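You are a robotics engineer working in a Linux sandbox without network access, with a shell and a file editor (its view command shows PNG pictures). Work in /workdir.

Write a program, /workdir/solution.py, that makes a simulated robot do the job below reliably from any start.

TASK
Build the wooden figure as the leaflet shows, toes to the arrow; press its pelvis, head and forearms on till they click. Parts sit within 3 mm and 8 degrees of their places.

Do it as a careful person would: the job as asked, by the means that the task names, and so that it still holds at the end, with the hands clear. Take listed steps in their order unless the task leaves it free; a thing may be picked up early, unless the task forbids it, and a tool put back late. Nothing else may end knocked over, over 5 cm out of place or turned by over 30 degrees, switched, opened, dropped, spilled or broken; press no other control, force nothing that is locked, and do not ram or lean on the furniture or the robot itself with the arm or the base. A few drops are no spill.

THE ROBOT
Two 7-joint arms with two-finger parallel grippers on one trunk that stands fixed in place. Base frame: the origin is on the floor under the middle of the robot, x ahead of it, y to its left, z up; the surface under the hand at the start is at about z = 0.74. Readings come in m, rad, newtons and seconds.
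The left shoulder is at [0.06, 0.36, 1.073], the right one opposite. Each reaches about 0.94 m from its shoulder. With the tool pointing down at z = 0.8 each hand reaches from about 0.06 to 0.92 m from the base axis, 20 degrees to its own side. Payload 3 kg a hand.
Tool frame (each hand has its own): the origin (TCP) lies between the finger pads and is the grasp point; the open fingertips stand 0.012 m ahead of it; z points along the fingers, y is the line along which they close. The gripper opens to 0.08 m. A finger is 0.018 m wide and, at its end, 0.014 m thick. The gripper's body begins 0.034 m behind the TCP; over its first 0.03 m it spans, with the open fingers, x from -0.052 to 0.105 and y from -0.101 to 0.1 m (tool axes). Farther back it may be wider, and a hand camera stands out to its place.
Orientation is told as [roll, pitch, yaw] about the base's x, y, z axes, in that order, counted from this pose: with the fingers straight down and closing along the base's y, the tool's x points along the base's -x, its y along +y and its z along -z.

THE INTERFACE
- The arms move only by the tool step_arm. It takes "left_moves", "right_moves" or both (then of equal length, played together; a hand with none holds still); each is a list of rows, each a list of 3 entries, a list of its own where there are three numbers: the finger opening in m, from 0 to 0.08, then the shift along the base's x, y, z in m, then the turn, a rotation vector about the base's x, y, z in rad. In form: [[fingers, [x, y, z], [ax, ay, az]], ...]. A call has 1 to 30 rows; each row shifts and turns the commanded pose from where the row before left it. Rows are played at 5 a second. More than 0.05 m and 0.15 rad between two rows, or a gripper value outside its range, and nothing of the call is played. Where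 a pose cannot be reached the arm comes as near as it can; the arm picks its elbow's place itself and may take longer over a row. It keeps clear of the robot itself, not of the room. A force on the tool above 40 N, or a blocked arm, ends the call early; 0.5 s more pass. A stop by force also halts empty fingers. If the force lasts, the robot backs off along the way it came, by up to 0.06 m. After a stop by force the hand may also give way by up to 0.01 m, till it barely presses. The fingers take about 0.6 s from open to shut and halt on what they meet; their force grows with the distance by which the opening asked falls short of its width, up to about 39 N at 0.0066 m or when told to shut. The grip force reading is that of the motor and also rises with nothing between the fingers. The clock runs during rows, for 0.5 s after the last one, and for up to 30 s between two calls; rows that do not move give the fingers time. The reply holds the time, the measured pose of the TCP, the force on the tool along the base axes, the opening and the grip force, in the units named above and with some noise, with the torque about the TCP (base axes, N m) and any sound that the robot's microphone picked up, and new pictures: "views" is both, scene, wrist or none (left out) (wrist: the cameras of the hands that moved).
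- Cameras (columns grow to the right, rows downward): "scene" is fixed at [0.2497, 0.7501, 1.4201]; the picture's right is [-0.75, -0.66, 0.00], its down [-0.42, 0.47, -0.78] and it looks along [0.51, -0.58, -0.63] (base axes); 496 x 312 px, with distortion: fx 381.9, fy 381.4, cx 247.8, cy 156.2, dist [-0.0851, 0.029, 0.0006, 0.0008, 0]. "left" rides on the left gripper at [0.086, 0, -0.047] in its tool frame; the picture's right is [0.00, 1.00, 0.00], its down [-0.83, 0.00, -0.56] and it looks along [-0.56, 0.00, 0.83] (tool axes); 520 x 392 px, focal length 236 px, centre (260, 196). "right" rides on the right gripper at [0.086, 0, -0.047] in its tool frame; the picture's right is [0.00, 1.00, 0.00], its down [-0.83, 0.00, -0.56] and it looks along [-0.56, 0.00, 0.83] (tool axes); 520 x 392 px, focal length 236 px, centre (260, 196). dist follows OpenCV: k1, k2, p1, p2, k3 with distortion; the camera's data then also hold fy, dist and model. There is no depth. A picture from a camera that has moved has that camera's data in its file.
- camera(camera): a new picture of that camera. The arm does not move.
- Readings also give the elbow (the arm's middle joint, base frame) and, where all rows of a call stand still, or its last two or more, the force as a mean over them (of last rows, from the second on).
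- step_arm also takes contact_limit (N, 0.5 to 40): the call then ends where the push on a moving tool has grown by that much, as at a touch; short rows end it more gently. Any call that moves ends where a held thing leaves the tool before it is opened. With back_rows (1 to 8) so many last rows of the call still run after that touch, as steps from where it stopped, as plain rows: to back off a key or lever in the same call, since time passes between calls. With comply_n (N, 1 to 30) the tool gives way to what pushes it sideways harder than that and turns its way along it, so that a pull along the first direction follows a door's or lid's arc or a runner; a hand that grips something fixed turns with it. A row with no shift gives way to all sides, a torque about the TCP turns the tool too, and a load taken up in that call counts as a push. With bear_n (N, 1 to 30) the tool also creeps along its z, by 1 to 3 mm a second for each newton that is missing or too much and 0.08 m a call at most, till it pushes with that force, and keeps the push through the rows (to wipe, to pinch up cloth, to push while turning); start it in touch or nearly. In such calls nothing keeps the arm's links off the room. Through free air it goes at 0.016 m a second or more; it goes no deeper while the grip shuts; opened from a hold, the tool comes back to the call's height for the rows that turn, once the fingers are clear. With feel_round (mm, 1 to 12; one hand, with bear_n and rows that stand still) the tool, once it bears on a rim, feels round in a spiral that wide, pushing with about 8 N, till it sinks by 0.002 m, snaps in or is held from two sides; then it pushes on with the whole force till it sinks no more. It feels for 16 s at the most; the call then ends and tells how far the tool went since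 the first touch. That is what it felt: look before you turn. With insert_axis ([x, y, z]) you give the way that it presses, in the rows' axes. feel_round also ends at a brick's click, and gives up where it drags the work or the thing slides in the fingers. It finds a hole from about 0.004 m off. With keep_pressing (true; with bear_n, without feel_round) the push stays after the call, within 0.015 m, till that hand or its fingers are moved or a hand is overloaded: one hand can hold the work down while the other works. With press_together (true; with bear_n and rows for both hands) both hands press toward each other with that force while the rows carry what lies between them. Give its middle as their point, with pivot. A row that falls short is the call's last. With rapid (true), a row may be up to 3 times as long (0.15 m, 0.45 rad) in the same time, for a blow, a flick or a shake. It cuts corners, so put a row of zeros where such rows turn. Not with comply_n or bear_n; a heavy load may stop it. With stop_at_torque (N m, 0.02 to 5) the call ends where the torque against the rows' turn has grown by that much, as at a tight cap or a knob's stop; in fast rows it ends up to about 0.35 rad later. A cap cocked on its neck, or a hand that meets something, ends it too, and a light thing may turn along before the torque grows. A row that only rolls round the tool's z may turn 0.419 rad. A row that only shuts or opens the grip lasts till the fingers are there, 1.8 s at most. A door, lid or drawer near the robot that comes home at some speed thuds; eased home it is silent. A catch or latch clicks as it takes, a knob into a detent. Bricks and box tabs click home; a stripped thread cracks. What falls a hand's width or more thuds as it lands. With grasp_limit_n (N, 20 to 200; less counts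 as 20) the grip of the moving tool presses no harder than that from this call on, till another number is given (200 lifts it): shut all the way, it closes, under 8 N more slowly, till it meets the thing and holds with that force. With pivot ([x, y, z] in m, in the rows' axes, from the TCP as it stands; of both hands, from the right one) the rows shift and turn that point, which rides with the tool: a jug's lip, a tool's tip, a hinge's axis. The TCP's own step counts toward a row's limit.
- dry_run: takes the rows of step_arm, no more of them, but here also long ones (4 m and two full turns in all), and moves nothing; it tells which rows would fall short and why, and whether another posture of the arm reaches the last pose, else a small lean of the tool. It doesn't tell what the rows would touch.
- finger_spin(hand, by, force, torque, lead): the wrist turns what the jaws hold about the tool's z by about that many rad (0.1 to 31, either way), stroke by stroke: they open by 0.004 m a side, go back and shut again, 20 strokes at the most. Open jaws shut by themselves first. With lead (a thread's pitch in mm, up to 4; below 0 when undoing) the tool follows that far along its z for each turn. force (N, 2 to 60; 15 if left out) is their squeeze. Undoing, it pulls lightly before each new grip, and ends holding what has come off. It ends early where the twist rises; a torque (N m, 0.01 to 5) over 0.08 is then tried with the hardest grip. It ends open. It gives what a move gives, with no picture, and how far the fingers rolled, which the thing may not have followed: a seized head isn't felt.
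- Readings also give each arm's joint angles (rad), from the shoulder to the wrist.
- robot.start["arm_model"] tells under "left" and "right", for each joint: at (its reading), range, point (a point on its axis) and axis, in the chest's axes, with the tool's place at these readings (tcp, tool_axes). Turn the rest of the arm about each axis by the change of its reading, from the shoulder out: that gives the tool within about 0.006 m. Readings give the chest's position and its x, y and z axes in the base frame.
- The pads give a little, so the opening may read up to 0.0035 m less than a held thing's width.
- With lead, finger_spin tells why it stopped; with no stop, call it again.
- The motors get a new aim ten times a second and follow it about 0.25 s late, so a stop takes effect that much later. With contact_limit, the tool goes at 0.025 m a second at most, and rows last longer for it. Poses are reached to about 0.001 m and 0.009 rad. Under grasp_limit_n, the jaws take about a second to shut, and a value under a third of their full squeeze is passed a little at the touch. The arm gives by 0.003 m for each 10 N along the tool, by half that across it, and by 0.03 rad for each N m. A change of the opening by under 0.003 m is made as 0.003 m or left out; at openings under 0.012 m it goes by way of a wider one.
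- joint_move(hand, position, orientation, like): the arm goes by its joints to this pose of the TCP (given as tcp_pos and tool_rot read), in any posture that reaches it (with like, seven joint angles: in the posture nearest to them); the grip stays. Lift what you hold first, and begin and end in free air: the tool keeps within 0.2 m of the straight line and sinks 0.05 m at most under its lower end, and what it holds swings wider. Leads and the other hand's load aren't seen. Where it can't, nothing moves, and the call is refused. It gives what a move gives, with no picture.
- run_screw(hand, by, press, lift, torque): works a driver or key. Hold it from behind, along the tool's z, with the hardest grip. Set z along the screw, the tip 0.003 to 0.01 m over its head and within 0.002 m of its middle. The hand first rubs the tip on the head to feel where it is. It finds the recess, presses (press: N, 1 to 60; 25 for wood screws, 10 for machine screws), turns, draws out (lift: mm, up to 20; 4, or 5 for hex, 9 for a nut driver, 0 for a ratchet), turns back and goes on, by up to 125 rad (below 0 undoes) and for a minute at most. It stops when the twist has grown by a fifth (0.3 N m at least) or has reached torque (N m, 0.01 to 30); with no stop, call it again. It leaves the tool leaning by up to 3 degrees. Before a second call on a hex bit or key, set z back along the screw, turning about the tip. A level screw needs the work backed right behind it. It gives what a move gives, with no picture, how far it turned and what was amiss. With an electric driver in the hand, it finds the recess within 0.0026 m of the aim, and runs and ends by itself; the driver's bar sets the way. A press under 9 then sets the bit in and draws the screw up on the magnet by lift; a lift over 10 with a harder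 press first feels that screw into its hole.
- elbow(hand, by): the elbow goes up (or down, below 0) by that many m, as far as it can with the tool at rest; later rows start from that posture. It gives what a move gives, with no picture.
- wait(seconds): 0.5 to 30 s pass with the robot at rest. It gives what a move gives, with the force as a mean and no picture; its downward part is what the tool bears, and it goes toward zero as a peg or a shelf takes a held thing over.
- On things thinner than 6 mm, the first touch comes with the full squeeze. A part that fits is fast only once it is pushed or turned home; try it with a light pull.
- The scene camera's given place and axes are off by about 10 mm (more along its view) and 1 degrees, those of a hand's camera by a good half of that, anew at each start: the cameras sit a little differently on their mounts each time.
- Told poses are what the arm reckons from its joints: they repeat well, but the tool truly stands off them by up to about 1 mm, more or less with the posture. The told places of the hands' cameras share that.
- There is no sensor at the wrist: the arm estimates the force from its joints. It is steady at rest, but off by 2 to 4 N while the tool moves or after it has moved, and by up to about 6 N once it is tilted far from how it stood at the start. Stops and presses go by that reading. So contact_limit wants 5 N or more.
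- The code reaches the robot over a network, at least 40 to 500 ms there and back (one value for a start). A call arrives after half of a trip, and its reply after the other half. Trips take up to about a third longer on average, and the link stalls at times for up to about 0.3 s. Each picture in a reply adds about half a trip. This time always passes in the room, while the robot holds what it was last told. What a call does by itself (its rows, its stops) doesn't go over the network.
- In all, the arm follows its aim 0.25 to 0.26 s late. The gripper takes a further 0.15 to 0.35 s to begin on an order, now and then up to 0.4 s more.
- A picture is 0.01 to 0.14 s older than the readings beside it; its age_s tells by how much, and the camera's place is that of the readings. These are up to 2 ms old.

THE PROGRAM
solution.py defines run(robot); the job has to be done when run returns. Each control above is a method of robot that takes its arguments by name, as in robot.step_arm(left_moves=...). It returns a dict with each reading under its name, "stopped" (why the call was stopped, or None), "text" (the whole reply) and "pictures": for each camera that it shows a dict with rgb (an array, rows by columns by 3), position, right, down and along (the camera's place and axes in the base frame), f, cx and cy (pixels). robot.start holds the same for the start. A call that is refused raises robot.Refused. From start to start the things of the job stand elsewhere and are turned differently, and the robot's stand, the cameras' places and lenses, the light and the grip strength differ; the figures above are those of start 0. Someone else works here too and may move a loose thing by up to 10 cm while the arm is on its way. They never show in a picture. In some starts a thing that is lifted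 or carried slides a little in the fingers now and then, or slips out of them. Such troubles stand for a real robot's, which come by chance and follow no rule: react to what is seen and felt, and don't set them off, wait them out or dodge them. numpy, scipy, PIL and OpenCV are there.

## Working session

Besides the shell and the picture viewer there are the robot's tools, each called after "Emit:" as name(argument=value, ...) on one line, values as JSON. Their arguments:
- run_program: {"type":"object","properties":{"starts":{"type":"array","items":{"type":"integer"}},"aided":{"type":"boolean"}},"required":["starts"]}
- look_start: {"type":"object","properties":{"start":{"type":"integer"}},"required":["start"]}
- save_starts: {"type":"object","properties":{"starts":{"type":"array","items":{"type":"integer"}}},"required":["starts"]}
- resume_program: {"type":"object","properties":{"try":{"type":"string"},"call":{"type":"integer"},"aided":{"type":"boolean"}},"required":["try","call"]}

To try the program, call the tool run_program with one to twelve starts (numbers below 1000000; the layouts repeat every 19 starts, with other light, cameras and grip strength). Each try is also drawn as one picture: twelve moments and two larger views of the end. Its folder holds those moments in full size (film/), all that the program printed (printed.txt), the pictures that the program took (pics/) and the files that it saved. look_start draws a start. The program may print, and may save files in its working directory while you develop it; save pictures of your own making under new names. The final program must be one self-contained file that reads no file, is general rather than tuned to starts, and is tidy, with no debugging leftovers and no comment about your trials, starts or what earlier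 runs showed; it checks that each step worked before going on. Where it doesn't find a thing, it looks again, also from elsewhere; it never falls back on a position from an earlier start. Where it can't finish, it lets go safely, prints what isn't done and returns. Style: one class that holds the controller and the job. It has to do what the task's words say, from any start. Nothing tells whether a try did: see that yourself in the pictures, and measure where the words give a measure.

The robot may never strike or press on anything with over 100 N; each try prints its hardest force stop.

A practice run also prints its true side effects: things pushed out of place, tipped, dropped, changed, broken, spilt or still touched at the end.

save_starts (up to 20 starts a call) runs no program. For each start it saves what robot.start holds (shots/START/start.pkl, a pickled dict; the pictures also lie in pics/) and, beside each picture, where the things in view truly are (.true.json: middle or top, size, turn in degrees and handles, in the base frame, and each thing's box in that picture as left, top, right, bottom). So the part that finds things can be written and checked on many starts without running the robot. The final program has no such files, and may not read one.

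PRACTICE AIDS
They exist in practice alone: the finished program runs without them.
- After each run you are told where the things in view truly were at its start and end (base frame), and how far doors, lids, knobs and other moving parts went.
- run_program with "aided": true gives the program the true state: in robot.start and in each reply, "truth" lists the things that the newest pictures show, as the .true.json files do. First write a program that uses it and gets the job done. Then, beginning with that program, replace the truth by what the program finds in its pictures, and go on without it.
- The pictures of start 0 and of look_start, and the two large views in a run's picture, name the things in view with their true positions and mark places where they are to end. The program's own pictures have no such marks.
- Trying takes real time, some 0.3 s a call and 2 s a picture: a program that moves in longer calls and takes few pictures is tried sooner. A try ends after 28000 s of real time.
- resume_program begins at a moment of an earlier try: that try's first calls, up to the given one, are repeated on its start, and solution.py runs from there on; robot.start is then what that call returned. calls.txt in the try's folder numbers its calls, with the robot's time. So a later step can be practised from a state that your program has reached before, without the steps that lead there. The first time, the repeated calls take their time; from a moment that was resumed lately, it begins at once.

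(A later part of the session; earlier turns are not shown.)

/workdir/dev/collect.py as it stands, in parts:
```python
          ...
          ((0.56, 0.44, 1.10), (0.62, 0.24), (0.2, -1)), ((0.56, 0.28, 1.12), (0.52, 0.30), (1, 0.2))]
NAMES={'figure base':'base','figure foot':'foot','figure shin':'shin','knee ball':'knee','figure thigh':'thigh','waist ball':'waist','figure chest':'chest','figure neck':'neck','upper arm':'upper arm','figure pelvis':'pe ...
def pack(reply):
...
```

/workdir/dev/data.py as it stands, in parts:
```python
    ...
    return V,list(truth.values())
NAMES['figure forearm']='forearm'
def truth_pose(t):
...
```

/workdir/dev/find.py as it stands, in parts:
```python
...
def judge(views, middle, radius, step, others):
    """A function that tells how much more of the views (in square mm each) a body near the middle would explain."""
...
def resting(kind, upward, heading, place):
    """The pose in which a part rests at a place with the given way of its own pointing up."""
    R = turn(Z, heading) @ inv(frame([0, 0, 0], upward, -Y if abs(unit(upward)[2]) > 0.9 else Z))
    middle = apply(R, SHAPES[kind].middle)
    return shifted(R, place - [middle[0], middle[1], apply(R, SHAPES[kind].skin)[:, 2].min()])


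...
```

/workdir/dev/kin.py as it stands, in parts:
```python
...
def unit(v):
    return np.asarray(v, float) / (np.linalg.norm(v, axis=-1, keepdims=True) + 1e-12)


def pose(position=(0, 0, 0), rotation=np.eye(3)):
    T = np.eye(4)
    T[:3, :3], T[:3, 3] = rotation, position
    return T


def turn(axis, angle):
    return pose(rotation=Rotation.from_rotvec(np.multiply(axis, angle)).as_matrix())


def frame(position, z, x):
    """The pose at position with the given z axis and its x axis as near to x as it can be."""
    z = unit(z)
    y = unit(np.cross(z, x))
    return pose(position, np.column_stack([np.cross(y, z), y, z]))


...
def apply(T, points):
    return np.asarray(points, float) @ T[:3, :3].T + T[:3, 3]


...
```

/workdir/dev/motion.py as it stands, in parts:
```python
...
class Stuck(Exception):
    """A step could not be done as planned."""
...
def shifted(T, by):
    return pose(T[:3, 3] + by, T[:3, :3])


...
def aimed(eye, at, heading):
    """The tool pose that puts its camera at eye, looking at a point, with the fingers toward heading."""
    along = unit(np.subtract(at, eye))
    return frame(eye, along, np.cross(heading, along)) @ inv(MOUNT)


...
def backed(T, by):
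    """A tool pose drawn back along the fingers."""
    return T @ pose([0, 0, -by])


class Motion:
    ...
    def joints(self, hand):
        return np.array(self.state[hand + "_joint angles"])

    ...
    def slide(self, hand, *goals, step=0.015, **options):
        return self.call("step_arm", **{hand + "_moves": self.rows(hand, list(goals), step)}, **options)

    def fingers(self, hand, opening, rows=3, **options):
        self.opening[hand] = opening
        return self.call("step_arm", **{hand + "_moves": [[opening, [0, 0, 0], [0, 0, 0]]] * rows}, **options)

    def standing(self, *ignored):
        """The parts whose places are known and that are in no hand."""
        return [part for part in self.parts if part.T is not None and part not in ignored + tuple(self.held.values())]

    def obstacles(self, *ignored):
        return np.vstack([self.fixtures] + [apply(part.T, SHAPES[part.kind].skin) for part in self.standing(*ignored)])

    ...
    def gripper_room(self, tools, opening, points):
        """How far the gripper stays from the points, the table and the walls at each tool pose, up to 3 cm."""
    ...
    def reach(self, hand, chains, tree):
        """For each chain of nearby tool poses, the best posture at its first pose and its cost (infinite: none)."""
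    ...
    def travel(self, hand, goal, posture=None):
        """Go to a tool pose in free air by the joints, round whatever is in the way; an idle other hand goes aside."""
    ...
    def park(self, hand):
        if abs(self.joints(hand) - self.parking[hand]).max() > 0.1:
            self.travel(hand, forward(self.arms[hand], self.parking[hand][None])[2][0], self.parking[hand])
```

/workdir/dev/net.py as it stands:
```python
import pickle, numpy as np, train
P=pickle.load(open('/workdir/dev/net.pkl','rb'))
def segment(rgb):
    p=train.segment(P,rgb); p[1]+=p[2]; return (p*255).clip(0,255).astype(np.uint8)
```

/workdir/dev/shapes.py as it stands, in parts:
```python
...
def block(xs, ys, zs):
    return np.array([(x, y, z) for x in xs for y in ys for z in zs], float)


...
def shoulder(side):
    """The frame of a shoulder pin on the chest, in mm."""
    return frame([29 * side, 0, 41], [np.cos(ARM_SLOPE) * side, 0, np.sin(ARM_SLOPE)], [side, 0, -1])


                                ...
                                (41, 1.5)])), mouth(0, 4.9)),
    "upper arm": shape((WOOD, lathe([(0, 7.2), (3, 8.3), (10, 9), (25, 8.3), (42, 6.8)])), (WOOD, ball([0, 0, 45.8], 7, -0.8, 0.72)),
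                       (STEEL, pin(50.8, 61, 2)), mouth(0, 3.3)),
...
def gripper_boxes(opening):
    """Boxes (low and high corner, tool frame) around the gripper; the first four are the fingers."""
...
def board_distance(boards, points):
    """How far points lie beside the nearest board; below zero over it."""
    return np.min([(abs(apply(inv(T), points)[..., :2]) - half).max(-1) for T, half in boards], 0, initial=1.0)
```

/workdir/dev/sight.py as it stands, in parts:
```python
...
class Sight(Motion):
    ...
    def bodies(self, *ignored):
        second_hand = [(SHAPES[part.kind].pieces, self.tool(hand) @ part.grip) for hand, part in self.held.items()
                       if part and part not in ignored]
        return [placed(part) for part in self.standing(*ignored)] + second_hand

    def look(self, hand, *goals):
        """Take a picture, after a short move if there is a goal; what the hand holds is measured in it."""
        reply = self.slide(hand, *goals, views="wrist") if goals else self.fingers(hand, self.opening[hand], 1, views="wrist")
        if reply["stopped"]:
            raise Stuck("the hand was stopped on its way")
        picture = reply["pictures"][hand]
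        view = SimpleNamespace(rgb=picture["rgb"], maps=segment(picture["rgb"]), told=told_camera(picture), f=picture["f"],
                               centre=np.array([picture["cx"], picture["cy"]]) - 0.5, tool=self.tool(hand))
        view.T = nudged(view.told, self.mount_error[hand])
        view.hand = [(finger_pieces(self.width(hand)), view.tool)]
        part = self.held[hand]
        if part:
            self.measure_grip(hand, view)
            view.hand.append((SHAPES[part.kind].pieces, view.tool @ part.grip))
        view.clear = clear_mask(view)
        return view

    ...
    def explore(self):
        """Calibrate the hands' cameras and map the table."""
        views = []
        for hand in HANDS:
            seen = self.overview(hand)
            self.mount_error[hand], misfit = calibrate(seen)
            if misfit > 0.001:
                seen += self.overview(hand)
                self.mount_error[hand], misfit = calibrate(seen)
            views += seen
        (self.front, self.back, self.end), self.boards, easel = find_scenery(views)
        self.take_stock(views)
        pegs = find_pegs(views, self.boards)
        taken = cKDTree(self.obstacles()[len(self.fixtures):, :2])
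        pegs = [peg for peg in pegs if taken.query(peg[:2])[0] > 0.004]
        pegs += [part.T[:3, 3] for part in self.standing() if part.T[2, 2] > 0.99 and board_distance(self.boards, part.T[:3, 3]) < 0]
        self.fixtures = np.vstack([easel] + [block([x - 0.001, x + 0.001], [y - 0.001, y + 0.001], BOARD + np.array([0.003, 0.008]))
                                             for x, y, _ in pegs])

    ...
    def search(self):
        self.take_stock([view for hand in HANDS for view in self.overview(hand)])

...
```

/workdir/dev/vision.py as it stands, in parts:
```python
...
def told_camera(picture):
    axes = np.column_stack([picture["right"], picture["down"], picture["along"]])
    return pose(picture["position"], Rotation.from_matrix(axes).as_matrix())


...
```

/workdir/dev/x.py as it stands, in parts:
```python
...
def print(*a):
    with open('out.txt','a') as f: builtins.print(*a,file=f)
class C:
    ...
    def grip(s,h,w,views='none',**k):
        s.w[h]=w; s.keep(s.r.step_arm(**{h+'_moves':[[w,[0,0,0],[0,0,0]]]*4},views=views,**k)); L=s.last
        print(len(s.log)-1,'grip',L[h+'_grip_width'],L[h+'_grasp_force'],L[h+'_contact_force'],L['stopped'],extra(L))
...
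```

```bash
cd /workdir; cat > dev/job.py <<'E'
from sight import *

HOVER = 0.025
SIDE_STEPS = ([0, 0.04, -0.06], [0, -0.04, -0.06])
CLICKING = ("pelvis", "head", "forearm")
# Where each part is gripped: the point and the width in mm, the line of closing (None: any across the part), a cost.
GRIPS = {
    "base": [((0, 0, 166), 32, X, 0)],
    "foot": [((0, 0, 8), 18, X, 0), ((0, -12.5, 5), 45, Y, 2)],
    "shin": [((0, 0, 42), 20, None, 0), ((0, 0, 30), 19, None, 1)],
    "knee": [((0, 0, 7), 18, None, 0)],
    "thigh": [((0, 0, 44), 24, None, 0), ((0, 0, 32), 23, None, 1)],
    "pelvis": [((0, 0, 13), 52, X, 0), ((0, 0, 13), 29, Y, 1)],
    "waist": [((0, 0, 8.5), 26, None, 0)],
    "chest": [((0, 0, 41), 32, Y, 0), ((0, 0, 30), 32, Y, 1), ((0, 0, 16), 49, X, 1)],
    "neck": [((0, 0, 6), 17, None, 0)],
    "head": [((0, 0, 22), 29, None, 0)],
    "upper arm": [((0, 0, 31), 17, None, 0), ((0, 0, 20), 18, None, 0.2)],
    "forearm": [((0, 0, 54), 9, Y, 0), ((0, 0, 28), 14, None, 1.5)],
}
ROUND = ("shin", "knee", "thigh", "waist", "neck", "head", "upper arm")


def viewpoints(T):
    return [T @ pose(step) for step in SIDE_STEPS]


def new_seat(kind, carrier, at, pin, spins=None):
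    """A place on a pin of the carrier: its pose there (mm), the pin's length above it, and the ways round that fit."""
    if spins is None:
        spins = np.arange(12) * np.pi / 6 if kind in ROUND else (0, np.pi)
    return SimpleNamespace(kind=kind, carrier=carrier, at=pose(at[:3, 3] / 1000, at[:3, :3]), pin=pin / 1000, spins=spins)


def goals_of(seat):
    """The poses in which a part may end on a seat, each with the heights over it at which it may be let go."""
    depths = [seat.pin] if seat.kind in CLICKING else [seat.pin - 0.001, seat.pin - 0.004, 0.07, 0.055, 0.04, 0.03, 0.02]
    heights = [seat.pin - depth for depth in depths if depth <= min(seat.pin, 0.08)]
    return [SimpleNamespace(T=seat.carrier.T @ seat.at @ turn(Z, spin), axis=(seat.carrier.T @ seat.at)[:3, 2], spin=spin,
                            hover=seat.pin + HOVER, heights=heights, cost=0.0) for spin in seat.spins]


def table_goal(T, cost):
    return SimpleNamespace(T=T, axis=Z, hover=0.035, heights=[0.0], cost=cost)


class Job(Sight):
    figure_in_doubt = False
    site = None

    # ---- planning ----

    def grasps(self, part, points):
        """The ways in which the gripper fits round a part where it stands."""
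        points, grasps = np.vstack([points, apply(part.T, SHAPES[part.kind].skin)]), []
        for point, width, line, cost in GRIPS[part.kind]:
            point, width = apply(part.T, np.array(point) / 1000), width / 1000
            if line is not None:
                lines = [part.T[:3, :3] @ line * side for side in (1, -1)]
            elif abs(part.T[2, 2]) > 0.95:
                lines = [unit(np.cross(part.T[:3, 2], turn(Z, k * np.pi / 6)[:3, 0])) for k in range(12)]
            else:
                lines = [unit(np.cross(part.T[:3, 2], Z)) * side for side in (1, -1)]
            for line, tilt in itertools.product(lines, np.radians([0, 18, -18, 35, -35, 50, -50])):
                if abs(line[2]) > 0.45:
                    continue
                T = frame(point, line[2] * line - Z, np.cross(Z, line)) @ turn(Y, tilt)
                for spare in (0.016, 0.008):
                    tips = apply(T, np.vstack([block(*box.T) for box in gripper_boxes(width + spare)[:4]]))
                    sunk = (np.where(board_distance(self.boards, tips) < 0.002, BOARD, TABLE) + 0.0015 - tips[:, 2]).max()
                    back = max(sunk, 0) / -T[2, 2]
                    tool = backed(T, back)
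                    room = -1 if back > 0.0098 else self.gripper_room([backed(tool, by) for by in (0, 0.02, 0.045)], width + spare, points).min()
                    if room > 0.0022:
                        grasps.append(SimpleNamespace(tool=tool, grip=inv(tool) @ part.T, width=width, opening=width + spare,
                                                      cost=cost + abs(tilt) + 30 * back + 60 * (0.016 - spare) + 100 * max(0.006 - room, 0)))
                        break
        return grasps

    def placing(self, hand, kind, grip, width, goals, points, tree):
        """The best way for a hand with this grip on a part to bring it to one of the goals, or None."""
        ways, chains, skin = [], [], apply(grip, SHAPES[kind].skin[::5])
        for goal in goals:
            final = goal.T @ inv(grip)
            hover = shifted(final, goal.hover * goal.axis)
            if final[2, 2] > 0.45 or self.gripper_room([hover, *viewpoints(hover)], width + 0.008, points).min() < 0.006:
                continue
            if min(tree.query(apply(T, skin), distance_upper_bound=0.02)[0].min() for T in viewpoints(hover)) < 0.008:
                continue
            for height in goal.heights:
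                end = shifted(final, height * goal.axis)
                room = self.gripper_room([end, shifted(end, 0.012 * goal.axis), backed(end, 0.03)], width + 0.008, points).min()
                if room > 0.002:
                    ways.append(SimpleNamespace(goal=goal, height=height, hover=hover,
                                                cost=goal.cost + 5 * (height - goal.heights[0]) + 100 * max(0.007 - room, 0)))
                    chains.append(viewpoints(hover) + [hover, end, backed(end, 0.06)])
                    break
        if ways:
            for way, posture, cost in zip(ways, *self.reach(hand, chains, tree)):
                way.posture, way.cost = posture, way.cost + cost
        return min((way for way in ways if np.isfinite(way.cost)), key=lambda way: way.cost, default=None)

    def plan(self, part, goals, hands=HANDS, ignored=()):
        """The best hand and grasp to bring a part to one of the goals, or None."""
        points = self.obstacles(part, *ignored)
        tree, best = cKDTree(points), None
        grasps = [grasp for grasp in self.grasps(part, points) if self.gripper_room(
            viewpoints(grasp.tool) + [shifted(grasp.tool, 0.045 * Z)], grasp.opening, points).min() > 0.004]
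        for hand in hands:
            if self.held[hand] or not grasps:
                continue
            chains = [viewpoints(grasp.tool) + [grasp.tool, shifted(grasp.tool, 0.045 * Z)] for grasp in grasps]
            starts, costs = self.reach(hand, chains, tree)
            costs, ways = costs + [grasp.cost for grasp in grasps] - HANDS[hand] * part.T[1, 3], {}
            for k in np.argsort(costs):
                if costs[k] + 0.2 >= (best.cost if best else np.inf):
                    break
                grasp = grasps[k]
                key = tuple(np.round(grasp.grip[:3, 2 * (part.kind in ROUND):] * 300).ravel())
                if key not in ways:
                    ways[key] = self.placing(hand, part.kind, grasp.grip, grasp.width, goals, points, tree)
                if ways[key] and costs[k] + ways[key].cost < (best.cost if best else np.inf):
                    best = SimpleNamespace(part=part, hand=hand, grasp=grasp, posture=starts[k], cost=costs[k] + ways[key].cost)
        return best

    def free_spots(self, part):
        """Goals for putting a part down, upright or lying, where the table is clear and both hands can reach."""
        places = block(np.arange(max(self.front + 0.05, 0.4), 0.8, 0.02), np.arange(-0.4, 0.4, 0.02), [TABLE])
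        room = np.minimum(cKDTree(self.obstacles(part)[:, :2]).query(places[:, :2])[0], board_distance(self.boards, places) + 0.02)
        cost = abs(places[:, 1]) + 0.7 * abs(places[:, 0] - 0.55) + 6 * np.maximum(0.085 - room, 0)
        cost[(room < 0.045) | (np.linalg.norm(places - self.site, axis=1) < 0.14)] = np.inf
        rests = {"pelvis": [(Y, 0)], "foot": [(Z, 0), (X, 2), (-X, 2)]}.get(part.kind, [(Z, 0), (Y, 2)])
        goals = []
        for _ in range(3):
            place, price = places[cost.argmin()], cost.min()
            if np.isfinite(price):
                goals += [table_goal(resting(part.kind, upward, k * np.pi / 4, place), 5 * price + extra)
                          for upward, extra in rests for k in range(8)]
            cost[np.linalg.norm(places - place, axis=1) < 0.09] = np.inf
        return goals

    # ---- handling ----

    def views_round(self, hand, T, posture):
        """Two pictures of what lies before a tool pose, from either side of it."""
        first, second = viewpoints(T)
        self.travel(hand, first, posture)
        return [self.look(hand), self.look(hand, second)]

    def views_of(self, point, count, elevation=0.7):
        """Pictures of a point on the figure from so many sides."""
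        points, views = self.obstacles(), []
        tree, options = cKDTree(points), []
        for azimuth, rise in itertools.product(np.radians(np.arange(90, 271, 22.5)), (elevation, elevation + 0.3)):
            toward = np.array([np.cos(azimuth) * np.cos(rise), np.sin(azimuth) * np.cos(rise), np.sin(rise)])
            for sense in (1, -1):
                T = aimed(point + 0.19 * toward, point, sense * toward * [1, 1, 0])
                if self.gripper_room([T], OPEN, points)[0] > 0.012:
                    options.append((toward, T, abs(azimuth - np.pi) + rise))
        choices = [[cost + extra + 0.5 * (abs(self.joints(hand) - self.parking[hand]).max() < 0.1), hand, toward, T, posture]
                   for hand in HANDS if options and not self.held[hand]
                   for (toward, T, extra), posture, cost in zip(options, *self.reach(hand, [[o[1]] for o in options], tree))]
        while len(views) < count:
            cost, hand, toward, T, posture = min(choices, key=lambda choice: choice[0], default=[np.inf] * 5)
            if not np.isfinite(cost):
                raise Stuck("there is no place to look from")
            self.travel(hand, T, posture)
            views.append(self.look(hand))
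            choices = [choice for choice in choices if choice[1] == hand and choice[2] @ toward < 0.88]
        return views

    def pick(self, plan):
        """Look at the part closely, grip it as planned and lift it."""
        hand, part, grasp = plan.hand, plan.part, plan.grasp
        self.opening[hand] = OPEN
        views = self.views_round(hand, grasp.tool, plan.posture)
        if part.kind == "base":
            self.measure_mounted(part, views)
        else:
            self.recognise(part, views)
        near = [g for g in self.grasps(part, self.obstacles(part)) if g.width == grasp.width
                and np.linalg.norm(gap(g.tool, grasp.tool)[1]) < 0.25 and np.linalg.norm(gap(g.tool, grasp.tool)[0]) < 0.025]
        if not near:
            raise Stuck(f"the {part.kind} lies otherwise than it seemed")
        grasp = min(near, key=lambda g: np.linalg.norm(g.grip[:3, 3] - grasp.grip[:3, 3]))
        self.opening[hand] = grasp.opening
        self.slide(hand, backed(grasp.tool, 0.045))
        if self.slide(hand, grasp.tool, step=0.005, contact_limit=7)["stopped"]:
            raise Stuck(f"the fingers met something on their way to the {part.kind}")
        self.fingers(hand, 0.0, 1)
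        if not -0.005 < self.width(hand) - grasp.width < 0.003:
            self.fingers(hand, grasp.opening)
            raise Stuck(f"the fingers didn't close on the {part.kind}")
        part.grip, part.width, self.held[hand] = inv(self.tool(hand)) @ part.T, grasp.width, part
        self.look(hand, shifted(grasp.tool, 0.045 * Z))

    def way_to(self, hand, goals):
        part, points = self.held[hand], self.obstacles()
        way = self.placing(hand, part.kind, part.grip, part.width, goals, points, cKDTree(points))
        if way is None:
            raise Stuck(f"the {part.kind} can't be brought to its place in this grip")
        return way

    def let_go(self, hand):
        part = self.held[hand]
        self.fingers(hand, part.width + 0.008, 4)
        part.T, self.held[hand] = self.tool(hand) @ part.grip, None
        self.slide(hand, backed(self.tool(hand), 0.06), step=0.01)

    def put_down(self, hand, goals):
        part, way = self.held[hand], self.way_to(hand, goals)
        self.travel(hand, viewpoints(way.hover)[0], way.posture)
        self.look(hand, way.hover)
        self.slide(hand, shifted(way.goal.T, 0.006 * Z) @ inv(part.grip))
        self.slide(hand, shifted(way.goal.T, -0.0005 * Z) @ inv(part.grip), step=0.0015, contact_limit=6)
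        self.let_go(hand)
        part.T = shifted(part.T, (way.goal.T[2, 3] - part.T[2, 3]) * Z)

    def set_aside(self, part):
        """Move a part to a free spot, if a hand can."""
        plan = self.plan(part, self.free_spots(part))
        if plan:
            self.pick(plan)
            self.put_down(plan.hand, self.free_spots(part))
        return plan is not None

    def clear_round(self, part, goals):
        """Move away a loose part that keeps the gripper from this one."""
        loose = [p for p in self.standing(part) if not p.mounted]
        near = sorted(loose, key=lambda p: np.linalg.norm(p.T[:2, 3] - part.T[:2, 3]))[:4]
        return any(self.plan(part, goals, HANDS, blockers) and any(self.set_aside(blocker) for blocker in blockers)
                   for blockers in [[p] for p in near] + [near])

    def fetch(self, seat, hands=HANDS):
        """Take a part into a hand in such a way that it can go on the seat; gives the hand."""
        for _ in range(4):
            parts = [part for part in self.standing() if part.kind == seat.kind and not part.mounted]
            plans = [plan for plan in (self.plan(part, goals_of(seat), hands) for part in parts) if plan]
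            if plans:
                plan = min(plans, key=lambda plan: plan.cost)
                self.pick(plan)
                return plan.hand
            if not any(self.set_aside(part) or self.clear_round(part, self.free_spots(part)) for part in parts):
                break
        raise Stuck(f"no {seat.kind} can be taken")

    def recover(self):
        """After a step has gone wrong: draw back, empty the hands, and find what has gone astray."""
        for hand, part in self.held.items():
            if part and self.fingers(hand, 0.0, 1) and self.width(hand) < 0.003:
                self.held[hand] = None
                if part.mounted:
                    self.figure_in_doubt = True
                else:
                    part.T = None
            if self.room(hand, self.joints(hand)[None], self.obstacles(), cKDTree(self.obstacles()))[0] < 0.01:
                self.slide(hand, backed(self.tool(hand), 0.05), step=0.01)
            if self.held[hand] and not part.mounted:
                self.put_down(hand, self.free_spots(part))
        if self.figure_in_doubt or any(part.T is None for part in self.parts):
            self.search()
            self.figure_in_doubt = False

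    def persist(self, step, *arguments, tries=6):
        """Do a step, with a new try after each mishap."""
        for attempt in range(tries):
            try:
                if attempt:
                    self.recover()
                return step(*arguments)
            except Stuck:
                if attempt == tries - 1:
                    raise

    # ---- the figure ----

    def blockers(self, site):
        """The loose parts that would be under the base at a site, or too near the figure to be gripped."""
        return [part for part in self.standing() if not part.mounted and np.linalg.norm(apply(part.T, SHAPES[part.kind].middle)[:2] - site[:2])
                < (0.095 if part.kind in ROUND and abs(part.T[2, 2]) > 0.95 else 0.135)]

    def set_base(self):
        """Stand the base where both hands can work on it, with its arrow toward the robot."""
        base = self.parts[0]
        if base.T is None:
            raise Stuck("the base can't be found")
        places = block(np.arange(self.front + 0.08, 0.76, 0.01), np.arange(-0.15, 0.15, 0.01), [TABLE])
        places = places[board_distance(self.boards, places) > 0.073]
        self.site = min(places, key=lambda p: 2 * abs(p[0] - 0.6) + 3 * abs(p[1]) + 0.06 * len(self.blockers(p)), default=base.T[:3, 3])
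        for part in self.blockers(self.site):
            if not (self.set_aside(part) or self.clear_round(part, self.free_spots(part)) and self.set_aside(part)):
                raise Stuck(f"the {part.kind} can't be moved out of the way")
        goals = [table_goal(pose(self.site) @ turn(Z, -np.pi / 2), 0.0)]
        if base not in self.held.values():
            plan = self.plan(base, goals) or self.clear_round(base, goals) and self.plan(base, goals)
            if not plan:
                raise Stuck("the base can't be moved")
            self.pick(plan)
        self.put_down(next(hand for hand in HANDS if self.held[hand] is base), goals)

    def line_up(self, hand, seat):
        """Measure the pin and the held part, and bring the part before the pin's tip; gives the way that it is to go."""
        way = self.way_to(hand, goals_of(seat))
        views = self.views_round(hand, way.hover, way.posture)
        self.measure_mounted(seat.carrier, views)
        views.append(self.look(hand, self.tool_over(hand, seat, way, way.goal.hover)))
        self.measure_mounted(seat.carrier, views)
        return way

    def tool_over(self, hand, seat, way, height, aside=(0, 0)):
        """The tool pose that holds its part so high over the seat."""
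        return seat.carrier.T @ seat.at @ pose([*aside, height]) @ turn(Z, way.goal.spin) @ inv(self.held[hand].grip)

    def over_seat(self, hand, seat):
        """Where the held part's hole is, seen from its seat."""
        return (inv(seat.carrier.T @ seat.at) @ self.tool(hand) @ self.held[hand].grip)[:3, 3]

    def thread(self, hand, seat):
        """Slip the held part over the tip of its pin and on as far as the hand may go, feeling for the hole if need be."""
        way = self.line_up(hand, seat)
        deepest = max(way.height, seat.pin - 0.006) if seat.kind in CLICKING else way.height
        for aside in 0.0014 * np.array([(0, 0), (1, 0), (-1, 0), (0, 1), (0, -1), (1.2, 1.2), (-1.2, -1.2), (1.2, -1.2), (-1.2, 1.2)]):
            self.slide(hand, self.tool_over(hand, seat, way, seat.pin + 0.004, aside), step=0.008)
            stopped = self.slide(hand, self.tool_over(hand, seat, way, seat.pin - 0.006, aside), step=0.0015, contact_limit=6)["stopped"]
            if not stopped and deepest < seat.pin - 0.007:
                self.slide(hand, self.tool_over(hand, seat, way, deepest), step=0.005, contact_limit=9)
            self.look(hand)
            *off, height = self.over_seat(hand, seat)
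            if np.hypot(*off) < 0.003 and height < min(max(deepest + 0.002, seat.pin - 0.015), seat.pin - 0.004):
                return way
            self.look(hand, self.tool_over(hand, seat, way, way.goal.hover))
        raise Stuck(f"the {seat.kind} doesn't go on its pin")

    def press(self, seats, ways):
        """Press the held parts home, all at once; tells how many clicks were heard."""
        moves = {}
        for hand, seat in seats.items():
            shift = gap(self.tool(hand), self.tool_over(hand, seat, ways[hand], -0.007))[0]
            moves[hand + "_moves"] = [[0.0, list(shift / 18), [0, 0, 0]]] * 18
        reply = self.call("step_arm", **moves, contact_limit=30)
        return reply["text"].count("click")

    def leave(self, hand, seat, way):
        part = self.held[hand]
        self.let_go(hand)
        part.T, part.mounted = seat.carrier.T @ seat.at @ turn(Z, way.goal.spin * (seat.kind == "foot")), True
        return part

    def mount(self, seat):
        """Put a part on its seat; gives the part."""
        hand = self.fetch(seat)
        way = self.thread(hand, seat)
        if seat.kind in CLICKING:
            self.press({hand: seat}, {hand: way})
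            self.slide(hand, self.tool_over(hand, seat, way, 0.0), step=0.002)
        return self.leave(hand, seat, way)

    def mount_forearms(self, seats):
        ways = {}
        for hand, seat in seats.items():
            self.fetch(seat, [hand])
            self.park(hand)
        for hand, seat in seats.items():
            ways[hand] = self.thread(hand, seat)
        self.press(seats, ways)
        for hand, seat in seats.items():
            self.leave(hand, seat, ways[hand])

    def foot_angle(self, foot, seat):
        """Look at a foot on its rod and tell by how much it is turned from the arrow's way."""
        middle = apply(seat.carrier.T @ seat.at, [0, -0.01, 0.008])
        views = self.views_of(middle, 2, 0.9)
        self.measure_mounted(seat.carrier, views)
        home, others = seat.carrier.T @ seat.at, self.bodies(foot)
        gain = judge(views, middle, 0.055, 0.0015, others)
        T = max((home @ turn(Z, angle) for angle in np.arange(0, 2 * np.pi, 0.12)), key=lambda T: gain("foot", T))
        foot.T, share, _ = fit("foot", T, views, others, 0.0007, [0.003, 0.003, 0.1], search=0.003)
        return gap(home, foot.T)[1][2]

    def square(self, foot, seat):
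        """Turn a foot on its rod, with a fingertip on its instep, till the toes point the arrow's way."""
        for _ in range(6):
            angle = self.foot_angle(foot, seat)
            if abs(angle) < 0.045:
                return
            home, points, chains = seat.carrier.T @ seat.at, self.obstacles(foot), []
            tree, opening = cKDTree(points), 0.06
            for side, flip in itertools.product((1, -1), repeat=2):
                touch = frame([side * (opening / 2 + 0.007), -0.022, 0.0101], [0, 0.31, -0.95], flip * Y) @ pose([0, 0, -0.012])
                arc = [home @ turn(Z, a) @ touch for a in np.linspace(angle, 0, 5)]
                chain = [backed(arc[0], 0.04), *arc, backed(arc[-1], 0.04)]
                if self.gripper_room(chain, opening, points).min() > 0.002:
                    chains.append(chain)
            choices = [(cost, hand, posture, chain) for hand in HANDS if chains
                       for posture, cost, chain in zip(*self.reach(hand, chains, tree), chains) if np.isfinite(cost)]
            if not choices:
                raise Stuck("a foot can't be reached")
            _, hand, posture, chain = min(choices, key=lambda choice: choice[0])
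            self.travel(hand, chain[0], posture)
            self.opening[hand] = opening
            self.slide(hand, backed(chain[1], 0.004))
            self.slide(hand, backed(chain[1], -0.004), step=0.0008, contact_limit=5)
            pressed = inv(chain[1]) @ self.tool(hand)
            self.slide(hand, *[T @ pressed for T in chain[2:-1]], step=0.004)
            self.slide(hand, chain[-1], step=0.008)
        raise Stuck("a foot doesn't turn to the arrow")

    def build(self):
        self.explore()
        self.persist(self.set_base)
        base, feet = self.parts[0], []
        for kind, z in (("foot", 22), ("shin", 37), ("knee", 95), ("thigh", 109)):
            for side in (1, -1):
                seat = new_seat(kind, base, pose([14 * side, 0, z]), 184 - z, side * np.radians([45, 60]) if kind == "foot" else None)
                part = self.persist(self.mount, seat)
                if kind == "foot":
                    feet.append((part, seat))
                    self.persist(self.square, part, seat)
        pelvis = self.persist(self.mount, new_seat("pelvis", base, pose([0, 0, 167]), 17))
        trunk = {kind: self.persist(self.mount, new_seat(kind, pelvis, pose([0, 0, z]), 127 - z))
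                 for kind, z in (("waist", 32), ("chest", 49), ("neck", 99), ("head", 111))}
        seats = {}
        for hand, side in HANDS.items():
            socket = shoulder(side * np.sign(trunk["chest"].T[1, 0])) @ pose([0, 0, 9])
            upper = self.persist(self.mount, new_seat("upper arm", trunk["chest"], socket, 18.5))
            seats[hand] = new_seat("forearm", upper, pose([0, 0, 50.8]), 10.2)
        self.persist(self.mount_forearms, seats)
        for foot, seat in feet:
            self.persist(self.square, foot, seat)
        for hand in HANDS:
            self.park(hand)
E
cat > dev/harness.py <<'E'
"""dev wrapper: logs everything, saves views"""
import sys, time, pickle, traceback, builtins
import job, sight, find, motion
from job import *
np.set_printoptions(precision=1,suppress=True,linewidth=200)
NAMES={'figure base':'base','figure foot':'foot','figure shin':'shin','knee ball':'knee','figure thigh':'thigh','waist ball':'waist','figure chest':'chest','figure neck':'neck','upper arm':'upper arm','figure pelvis':'pelvis','figure head':'head','figure forearm':'forearm'}
def log(*a):
    with open('out.txt','a') as f: builtins.print(*a,file=f)
mm=lambda v:np.asarray(v)*1000
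def stuck_init(self,*a): Exception.__init__(self,*a); log('!! STUCK',*a,'@',traceback.extract_stack()[-2].name)
Stuck.__init__=stuck_init
_fit=sight.fit; LAST={}
def fit_spy(*a,**k): r=_fit(*a,**k); LAST['fit']=r; return r
sight.fit=job.fit=fit_spy
class Dev(Job):
    def __init__(s,robot):
        super().__init__(robot); s.n=0; s.nv=0; s.vf=open('views.pkl','wb'); s.t0=time.time()
    def call(s,control,**a):
        r=super().call(control,**a); s.n+=1
        ex=[l for l in r['text'].split('\n') if not l.startswith(('left_','right_','time','chest','stop'))]
        hs=[h for h in HANDS if h+'_moves' in a or a.get('hand')==h]
        if r['stopped'] or ex or a.get('contact_limit',0)>20:
            log(f"   c{s.n} {control} lim={a.get('contact_limit')}",r['stopped'],ex,*[f"{h[0]} F{np.array(r[h+'_contact_force'])} p{mm(r[h+'_tcp_pos'])}" for h in hs])
        return r
    def look(s,hand,*g):
        LAST['view']=None
        try: return super().look(hand,*g)
        finally:
            p=s.state['pictures'].get(hand)
            if p is not None:
                part=s.held[hand]; pickle.dump(dict(png=cv2.imencode('.png',p['rgb'])[1],told=told_camera(p),err=s.mount_error[hand],f=p['f'],centre=np.array([p['cx'],p['cy']])-0.5,tool=s.tool(hand),width=s.width(hand),side=hand,call=s.n,
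                    held=(part.kind,part.grip) if part else None,bodies=[(q.kind,q.T) for q in s.standing()],boards=s.boards,truth=s.state.get('truth')),s.vf); s.vf.flush(); s.nv+=1
    def terr(s,part,T=None):
        T=part.T if T is None else T
        c=np.vstack([p.corners for p in SHAPES[part.kind].pieces]); c=apply(T,(c.min(0)+c.max(0))/2)
        ts=[t for t in s.state.get('truth') or [] if NAMES.get(t['name'])==part.kind]
        if not ts: return ''
        t=min(ts,key=lambda t:np.linalg.norm(c-t['centre'])); return f"err{mm(c-t['centre'])} tilt{np.degrees(np.arccos(T[2,2].clip(-1,1))):.0f}/{t['tilt']} yaw{np.degrees(np.arctan2(T[1,0],T[0,0])):.0f}/{t['yaw']:.0f}"
    def measure_grip(s,hand,view):
        p=s.held[hand]; g=p.grip; super().measure_grip(hand,view); m=SHAPES[p.kind].middle; d=mm(apply(p.grip,m)-apply(g,m)); a=np.degrees(gap(g,p.grip)[1])
        if abs(d).max()>0.35 or abs(a).max()>0.7 or LAST['fit'][1]<0.8: log(f'   v{s.nv} grip {p.kind} d{d} a{a} sh{LAST["fit"][1]:.2f}/{LAST["fit"][2]}',s.terr(p,view.tool@p.grip))
    def measure_mounted(s,p,views):
        g=p.T
        try: super().measure_mounted(p,views)
        finally: log(f'   v{s.nv-1} carrier {p.kind} d{mm(p.T[:3,3]-g[:3,3])} a{np.degrees(gap(g,p.T)[1])} sh{LAST["fit"][1]:.2f}/{LAST["fit"][2]}',s.terr(p))
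    def recognise(s,p,views):
        g=p.T; super().recognise(p,views); m=SHAPES[p.kind].middle; log(f'   v{s.nv-1} see {p.kind} d{mm(apply(p.T,m)-apply(g,m))} sh{LAST["fit"][1]:.2f}/{LAST["fit"][2]}',s.terr(p))
    def take_stock(s,views):
        super().take_stock(views); log(f'v{s.nv} stock missing',[p.kind for p in s.parts if p.T is None],'lying',[p.kind for p in s.standing() if p.T[2,2]<0.95 and not p.mounted])
    def explore(s):
        super().explore(); log('scene',np.round([s.front,s.back,s.end],2).tolist(),len(s.boards),*[mm(e) for e in s.mount_error.values()])
        pickle.dump({k:getattr(s,k) for k in ('parts','boards','fixtures','front','back','end','mount_error')}|{'start':{k:v for k,v in s.robot.start.items() if k!='pictures'}},open('scene.pkl','wb'))
    def pick(s,plan):
        g=plan.grasp; log(f'c{s.n} t{s.state["time"]:.0f}/{time.time()-s.t0:.0f} pick {plan.part.kind} {plan.hand} at{mm(plan.part.T[:3,3])} tilt{np.degrees(np.arccos(-g.tool[2,2].clip(-1,1))):.0f} open{mm(g.opening-g.width):.0f} cost{plan.cost:.1f}'); super().pick(plan)
    def put_down(s,hand,goals):
        p=s.held[hand]; super().put_down(hand,goals); log(f'   put {p.kind} at{mm(p.T[:3,3])} z{p.T[2,2]:.2f}')
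    def over_seat(s,hand,seat):
        r=super().over_seat(hand,seat); log(f'   v{s.nv-1} c{s.n} over seat {mm(r)} pin{mm(seat.pin):.0f} F{np.array(s.state[hand+"_contact_force"])}'); return r
    def foot_angle(s,foot,seat):
        a=super().foot_angle(foot,seat); log(f'   v{s.nv-1} foot angle {np.degrees(a):.1f} sh{LAST["fit"][1]:.2f}',s.terr(foot)); return a
def run(robot):
    d=Dev(robot)
    try: d.build(); builtins.print('done',d.n,d.nv,d.state['time'])
    except Exception as e: log(traceback.format_exc()[-900:]); builtins.print('failed',repr(e))
E
cat > solution.py <<'E'
import sys
sys.path.insert(0,'/workdir/dev')
from harness import run
E
export OPENBLAS_NUM_THREADS=1; python -c "
import sys; sys.path.insert(0,'dev'); import harness"; tail -1 /tmp/tr1.txt
```

```text
9000 0.1737 521
```

Emit:
run_program(starts=[38], aided=true)

```text
start 38: the program ran to its end; ended at 191 s after 89 calls; force stops 0; side effects: fig foot1 is still touched; picture: runs/011_start38/film.png
truly, at the start (base frame, m): figure base middle [0.881, 0.034, 0.832], turned -132.0 degrees; figure foot middle [0.578, 0.256, 0.747], turned -45.0 degrees; figure shin middle [0.674, 0.22, 0.769], turned -12.0 degrees; knee ball middle [0.665, 0.416, 0.747], turned -174.0 degrees; figure thigh middle [0.743, 0.311, 0.777], turned -125.0 degrees; figure foot middle [0.611, 0.089, 0.747], turned -109.0 degrees; figure shin middle [0.706, 0.111, 0.769], turned 148.0 degrees; knee ball middle [0.621, 0.188, 0.747], turned 153.0 degrees; figure thigh middle [0.677, 0.172, 0.769], turned 14.0 degrees; waist ball middle [0.818, 0.184, 0.748], turned -92.0 degrees; figure chest middle [0.565, -0.15, 0.77], turned 105.0 degrees; figure neck middle [0.532, -0.368,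 0.746], turned 135.0 degrees; upper arm middle [0.715, 0.067, 0.77], turned 77.0 degrees; upper arm middle [0.754, -0.165, 0.778], turned 93.0 degrees; figure pelvis middle [0.556, -0.045, 0.75], turned 45.0 degrees; figure head middle [0.639, -0.383, 0.753], turned -5.0 degrees
truly, at the end (base frame, m): figure base middle [0.604, 0.0, 0.832], turned -90.0 degrees; figure foot middle [0.578, 0.256, 0.747], turned -45.0 degrees; figure shin middle [0.674, 0.22, 0.769], turned -12.0 degrees; knee ball middle [0.665, 0.416, 0.747], turned -174.0 degrees; figure thigh middle [0.743, 0.311, 0.777], turned -125.0 degrees; figure foot middle [0.555, 0.139, 0.792], turned 88.0 degrees; figure shin middle [0.706, 0.111, 0.769], turned 148.0 degrees; knee ball middle [0.621, 0.188, 0.747], turned 153.0 degrees; figure thigh middle [0.677, 0.172, 0.769], turned 14.0 degrees; waist ball middle [0.818, 0.184, 0.748], turned -92.0 degrees; figure chest middle [0.565, -0.15, 0.77], turned 105.0 degrees; figure neck middle [0.532, -0.368, 0.746], turned 135.0 degrees; upper arm middle [0.715, 0.067, 0.77], turned 77.0 degrees; upper arm middle [0.754, -0.165, 0.778], turned 93.0 degrees; figure pelvis middle [0.779, 0.022, 0.75], turned 139.0 degrees; figure head middle [0.639, -0.383, 0.753], turned -5.0 degrees
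failed Stuck("the foot can't be brought to its place in this grip")
```

```bash
cd /workdir; d=$(ls -d runs/* | tail -1); echo $d; cut -c1-260 $d/out.txt | head -120
```

```text
runs/011_start38
   c3 step_arm lim=None None ["left joints allow a turn about the tool's z of: [3.665, -2.094]"] l F[ 1.  -1.9 -0.1] p[ 483.3  376.8 1008. ]
   c5 step_arm lim=None None ["left joints allow a turn about the tool's z of: [4.189, -1.571]"] l F[ 2.3 -0.6  0.9] p[ 436.9  137.5 1002.8]
   c7 step_arm lim=None None ["left joints allow a turn about the tool's z of: [5.236, -0.524]"] l F[ 0.4 -0.9 -0.8] p[ 606.6  124.1 1071.3]
   c9 step_arm lim=None None ["left joints allow a turn about the tool's z of: [3.84, -2.094]"] l F[-0.1 -0.7  1.9] p[ 652.7   87.  1060.5]
   c11 step_arm lim=None None ["left joints allow a turn about the tool's z of: [3.316, -2.443]"] l F[ 1.  -1.2  0.1] p[ 765.5  148.5 1054. ]
   c13 step_arm lim=None None ["left joints allow a turn about the tool's z of: [4.014, -2.094]"] l F[ 0.6 -1.6 -0.2] p[ 727.3  345.5 1041.7]
   c15 step_arm lim=None None ["left joints allow a turn about the tool's z of: [2.269, -3.316]"] l F[1.5 0.5 0.1] p[ 578.2  360.7 1045.4]
   c17 step_arm lim=None None ["left joints allow a turn about the tool's z of: [4.887, -1.92]"] l F[-0.3 -2.4  0.6] p[ 595.9  295.8 1028.4]
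   c20 step_arm lim=None None ["right joints allow a turn about the tool's z of: [2.094, -3.665]"] r F[-0.8  0.2 -1.5] p[ 487.3 -375.7 1010.2]
   c22 step_arm lim=None None ["right joints allow a turn about the tool's z of: [1.571, -4.189]"] r F[-0.6 -1.4 -1.8] p[ 435.8 -139.7  999.6]
   c24 step_arm lim=None None ["right joints allow a turn about the tool's z of: [0.524, -5.236]"] r F[-0.8 -0.5 -1.9] p[ 601.5 -124.5 1074. ]
   c26 step_arm lim=None None ["right joints allow a turn about the tool's z of: [2.094, -3.84]"] r F[-1.4 -0.6 -1.7] p[ 650.4  -97.6 1064.5]
   c28 step_arm lim=None None ["right joints allow a turn about the tool's z of: [2.618, -3.316]"] r F[-0.9  0.7  0.1] p[ 766.4 -154.8 1047.5]
   c30 step_arm lim=None None ["right joints allow a turn about the tool's z of: [2.094, -4.014]"] r F[-0.7  0.1 -1.1] p[ 726.2 -350.1 1046.2]
   c32 step_arm lim=None None ["right joints allow a turn about the tool's z of: [3.316, -2.269]"] r F[ 0.9 -1.  -1.5] p[ 580.1 -354.5 1039.5]
   c34 step_arm lim=None None ["right joints allow a turn about the tool's z of: [1.92, -4.887]"] r F[-1.   0.2 -3. ] p[ 591.1 -293.  1034.2]
v16 stock missing [] lying ['pelvis', 'head']
scene [0.49, 1.22, -0.52] 2 [ 3.1  2.1 -6.4 -6.3  4.2 -3.5] [-4.6  0.6  7.4  0.7  8.9  6.6]
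c34 t60/43 pick foot left at[623.4  84.8 740.8] tilt18 open16 cost2.1
   c37 step_arm lim=None None ["left joints allow a turn about the tool's z of: [4.538, -2.793]"] l F[ 1.6 -0.9  0. ] p[616.9 129.9 812.7]
   c38 step_arm lim=None None ["left joints allow a turn about the tool's z of: [4.712, -2.618]"] l F[ 1.  -1.3 -2. ] p[590.8  53.4 813. ]
   v17 see foot d[ 0.1 -0.3 -0.1] sh0.99/171 err[ 0.7 -0.4  1.2] tilt0/0 yaw-108/-109
   c39 step_arm lim=None None ["left joints allow a turn about the tool's z of: [4.712, -2.793]"] l F[-0.2 -2.2 -0.8] p[608.1  90.5 798.5]
   c40 step_arm lim=7 None ["left joints allow a turn about the tool's z of: [4.712, -2.793]"] l F[-0.1  0.3  0.7] p[621.2  84.7 755.8]
   c41 step_arm lim=None None ["left joints allow a turn about the tool's z of: [4.712, -2.793]"] l F[0.  0.4 0.7] p[621.2  84.7 755.9]
   c42 step_arm lim=None None ["left joints allow a turn about the tool's z of: [4.712, -2.793]"] l F[ 1.2 -0.9 -1.9] p[621.2  85.8 799.5]
   v18 grip foot d[-1.6 -0.2  3.9] a[-0.3  5.7 -0.9] sh0.67/63 err[ 3.3 -0.5 -2.1] tilt6/0 yaw-107/-108
   c44 step_arm lim=None None ["left joints allow a turn about the tool's z of: [1.396, -5.411]"] l F[ 1.3 -0.3  0.4] p[540.3 140.2 793.1]
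   v19 grip foot d[-4.4 -0.3  2. ] a[-15.  -10.9   2.9] sh0.64/69 err[-8.2  0.4 -3. ] tilt18/6 yaw95/89
   c45 step_arm lim=None None ["left joints allow a turn about the tool's z of: [1.571, -5.411]"] l F[ 2.  -2.3 -0.3] p[543.1 136.7 765.2]
   c46 step_arm lim=6 None ["left joints allow a turn about the tool's z of: [1.571, -5.411]"] l F[ 3.6 -1.5  3. ] p[543.7 137.  759.6]
   c47 step_arm lim=None None ["left joints allow a turn about the tool's z of: [1.571, -5.411]"] l F[2.6 2.3 6.6] p[544.5 138.5 760.8]
   c48 step_arm lim=None None ["left joints allow a turn about the tool's z of: [1.571, -5.411]"] l F[ 0.2 -2.6 -0.8] p[556.  122.6 814.5]
   put foot at[535.9 141.4 740. ] z1.00
c48 t106/63 pick pelvis right at[511.5  -0.6 759.1] tilt2 open16 cost1.5
   c51 step_arm lim=None None ["right joints allow a turn about the tool's z of: [1.222, -5.76]"] r F[ 0.4  0.3 -1.8] p[550.1  20.3 815.9]
   c52 step_arm lim=None None ["right joints allow a turn about the tool's z of: [1.396, -5.76]"] r F[ 0.9  0.7 -1. ] p[494.3 -36.9 819.4]
   v21 see pelvis d[-1.3  0.9  0.7] sh0.88/369 err[-0.9  1.1  2.3] tilt97/96 yaw46/45
   c53 step_arm lim=None None ["right joints allow a turn about the tool's z of: [1.222, -5.76]"] r F[ 0.2  0.1 -0.7] p[519.5  -7.9 803.2]
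   c54 step_arm lim=7 None ["right joints allow a turn about the tool's z of: [1.222, -5.76]"] r F[ 0.5 -0.5 -0.2] p[519.3  -9.4 758.4]
   c55 step_arm lim=None None ["right joints allow a turn about the tool's z of: [1.222, -5.76]"] r F[ 0.5 -0.5 -0.2] p[519.2  -9.4 758.4]
   c56 step_arm lim=None None ["right joints allow a turn about the tool's z of: [1.222, -5.76]"] r F[ 0.1 -0.6 -2.5] p[519.7  -9.  803.4]
   v22 grip pelvis d[ 1.6 -0.9  0.7] a[-0.   0.  -0.1] sh0.89/178 err[-3.   2.1  2.6] tilt97/96 yaw46/45
   c58 step_arm lim=None None ["right joints allow a turn about the tool's z of: [2.793, -3.665]"] r F[-0.3 -0.4 -2.5] p[743.5 -20.6 791. ]
   v23 grip pelvis d[-2.8 -0.3  3.4] a[1.6 5.5 1. ] sh0.92/174 err[ 1.1 -1.1 -5.6] tilt96/89 yaw134/135
   c59 step_arm lim=None None ["right joints allow a turn about the tool's z of: [2.793, -3.665]"] r F[ 0.5  0.  -1.6] p[740.7 -21.9 764.7]
   c60 step_arm lim=6 None ["right joints allow a turn about the tool's z of: [2.967, -3.665]"] r F[0.7 0.1 0.8] p[741.2 -22.7 758.3]
   c61 step_arm lim=None None ["right joints allow a turn about the tool's z of: [2.967, -3.665]"] r F[ 0.5 -0.1 -0.7] p[741.2 -22.6 757.4]
   c62 step_arm lim=None None ["right joints allow a turn about the tool's z of: [2.967, -3.665]"] r F[0.4 0.3 0.2] p[732.5 -33.2 816.1]
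   put pelvis at[733.6 -30.8 754.5] z0.00
c62 t138/76 pick base left at[879.9  34.2 741.3] tilt35 open16 cost0.9
   c65 step_arm lim=None None ["left joints allow a turn about the tool's z of: [3.316, -2.967]"] l F[ 0.3 -1.1 -1.5] p[880.1  86.7 956.9]
   c66 step_arm lim=None None ["left joints allow a turn about the tool's z of: [3.665, -2.967]"] l F[-0.1 -2.6 -0.5] p[827.5  27.1 956.1]
   v25 carrier base d[ 1.9 -1.1 -1.5] a[ 0.  -0.1  0.2] sh0.96/768 err[ 0.5 -0.9 -0.2] tilt0/0 yaw-132/-132
   c67 step_arm lim=None None ["left joints allow a turn about the tool's z of: [3.491, -2.967]"] l F[ 0.6 -1.7 -1.7] p[862.1  50.7 942.5]
   c68 step_arm lim=7 None ["left joints allow a turn about the tool's z of: [3.316, -2.793]"] l F[-0.6 -0.5 -0.9] p[880.7  32.7 905.8]
   c69 step_arm lim=None None ["left joints allow a turn about the tool's z of: [3.316, -2.793]"] l F[ 1.4  0.6 -0.6] p[880.9  33.1 905.8]
   c70 step_arm lim=None None ["left joints allow a turn about the tool's z of: [3.316, -2.793]"] l F[ 1.3 -1.3 -8.3] p[881.4  32.9 950.8]
   v26 grip base d[0.8 0.1 0. ] a[ 0.1 -0.7 -0.2] sh0.90/371 err[-0.2  0.4 -0.7] tilt1/0 yaw-132/-132
   c72 step_arm lim=None None ["left joints allow a turn about the tool's z of: [5.236, -2.094]"] l F[ 2.1 -1.2 -6.7] p[606.1  -0.5 941.3]
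   v27 grip base d[-0.6 -0.   0.1] a[-0.3  0.3  0.2] sh0.94/366 err[-0.  -0.3  0.1] tilt0/1 yaw-90/-90
   c73 step_arm lim=None None ["left joints allow a turn about the tool's z of: [5.236, -0.524]"] l F[ 0.  -0.4 -7.2] p[605.1   0.4 912.4]
   c74 step_arm lim=6 None ["left joints allow a turn about the tool's z of: [5.236, -2.094]"] l F[ 1.7 -0.4 -6.7] p[604.6  -0.1 906.2]
   c75 step_arm lim=None None ["left joints allow a turn about the tool's z of: [5.236, -2.094]"] l F[ 1.6 -0.8 -0.4] p[604.6  -0.  906.3]
   c76 step_arm lim=None None ["left joints allow a turn about the tool's z of: [5.236, -0.524]"] l F[ 1.2 -1.3 -0.2] p[570.    0.1 954.8]
   put base at[604.2  -0.4 740. ] z1.00
c76 t171/89 pick foot left at[535.9 141.4 740. ] tilt0 open16 cost0.6
   c79 step_arm lim=None None ["left joints allow a turn about the tool's z of: [4.712, -2.443]"] l F[-0.1 -1.5 -0.7] p[535.7 181.7 813.3]
   c80 step_arm lim=None None ["left joints allow a turn about the tool's z of: [4.887, -2.269]"] l F[ 1.1 -1.5  0.4] p[535.8 101.7 814.2]
   v29 see foot d[ 8.1 -2.   2.1] sh0.80/162 err[0.5 0.4 0.6] tilt180/0 yaw-92/87
   c81 step_arm lim=None None ["left joints allow a turn about the tool's z of: [4.712, -2.443]"] l F[ 2.2 -1.6  1.3] p[543.9 139.5 798.5]
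   c82 step_arm lim=7 None ["left joints allow a turn about the tool's z of: [4.712, -2.443]"] l F[ 0.  -2.1  0.3] p[544.2 140.1 753.4]
   c83 step_arm lim=None None ["left joints allow a turn about the tool's z of: [4.712, -2.443]"] l F[ 0.3 -1.8  0.1] p[544.2 140.1 753.3]
   c84 step_arm lim=None None ["left joints allow a turn about the tool's z of: [4.712, -2.443]"] l F[ 0.5 -1.8  0. ] p[543.8 139.5 798.4]
   v30 grip foot d[-0.2  0.6 -0.3] a[-0.1 -0.2  0.1] sh0.77/52 err[1.4 0.5 0.1] tilt179/1 yaw-92/88
!! STUCK the foot can't be brought to its place in this grip @ way_to
   c85 step_arm lim=None None ["left joints allow a turn about the tool's z of: [4.712, -2.443]"] l F[ 0.5 -1.9  0. ] p[543.8 139.5 798.3]
!! STUCK the foot can't be brought to its place in this grip @ way_to
   c86 step_arm lim=None None ["left joints allow a turn about the tool's z of: [4.712, -2.443]"] l F[ 0.5 -1.8  0. ] p[543.8 139.5 798.4]
!! STUCK the foot can't be brought to its place in this grip @ way_to
   c87 step_arm lim=None None ["left joints allow a turn about the tool's z of: [4.712, -2.443]"] l F[ 0.5 -1.8  0. ] p[543.8 139.5 798.3]
!! STUCK the foot can't be brought to its place in this grip @ way_to
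   c88 step_arm lim=None None ["left joints allow a turn about the tool's z of: [4.712, -2.443]"] l F[ 0.4 -2.  -0.1] p[543.8 139.5 798.3]
!! STUCK the foot can't be brought to its place in this grip @ way_to
   c89 step_arm lim=None None ["left joints allow a turn about the tool's z of: [4.712, -2.443]"] l F[ 0.5 -1.8  0. ] p[543.8 139.5 798.3]
!! STUCK the foot can't be brought to its place in this grip @ way_to
  File "/workdir/dev/job.py", line 415, in build
    part = self.persist(self.mount, seat)
  File "/workdir/dev/job.py", line 269, in persist
    self.recover()
    ~~~~~~~~~~~~^^
  File "/workdir/dev/job.py", line 259, in recover
    self.put_down(hand, self.free_spots(part))
    ~~~~~~~~~~~~~^^^^^^^^^^^^^^^^^^^^^^^^^^^^^
  File "/workdir/dev/harness.py", line 56, in put_down
    p=s.held[hand]; super().put_down(hand,goals); log(f'   put {p.kind} at{mm(p.T[:3,3])} z{p.T[2,2]:.2f}')
                    ~~~~~~~~~~~~~~~~^^^^^^^^^^^^
  File "/workdir/dev/job.py", line 211, in put_down
    part, way = self.held[hand], self.way_to(hand, goals)
                                 ~~~~~~~~~~~^^^^^^^^^^^^^
  File "/workdir/dev/job.py", line 201, in way_to
    raise Stuck(f"the {part.kind} can't be brought to its place in this grip")
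motion.Stuck: the foot can't be brought to its place in this grip
```

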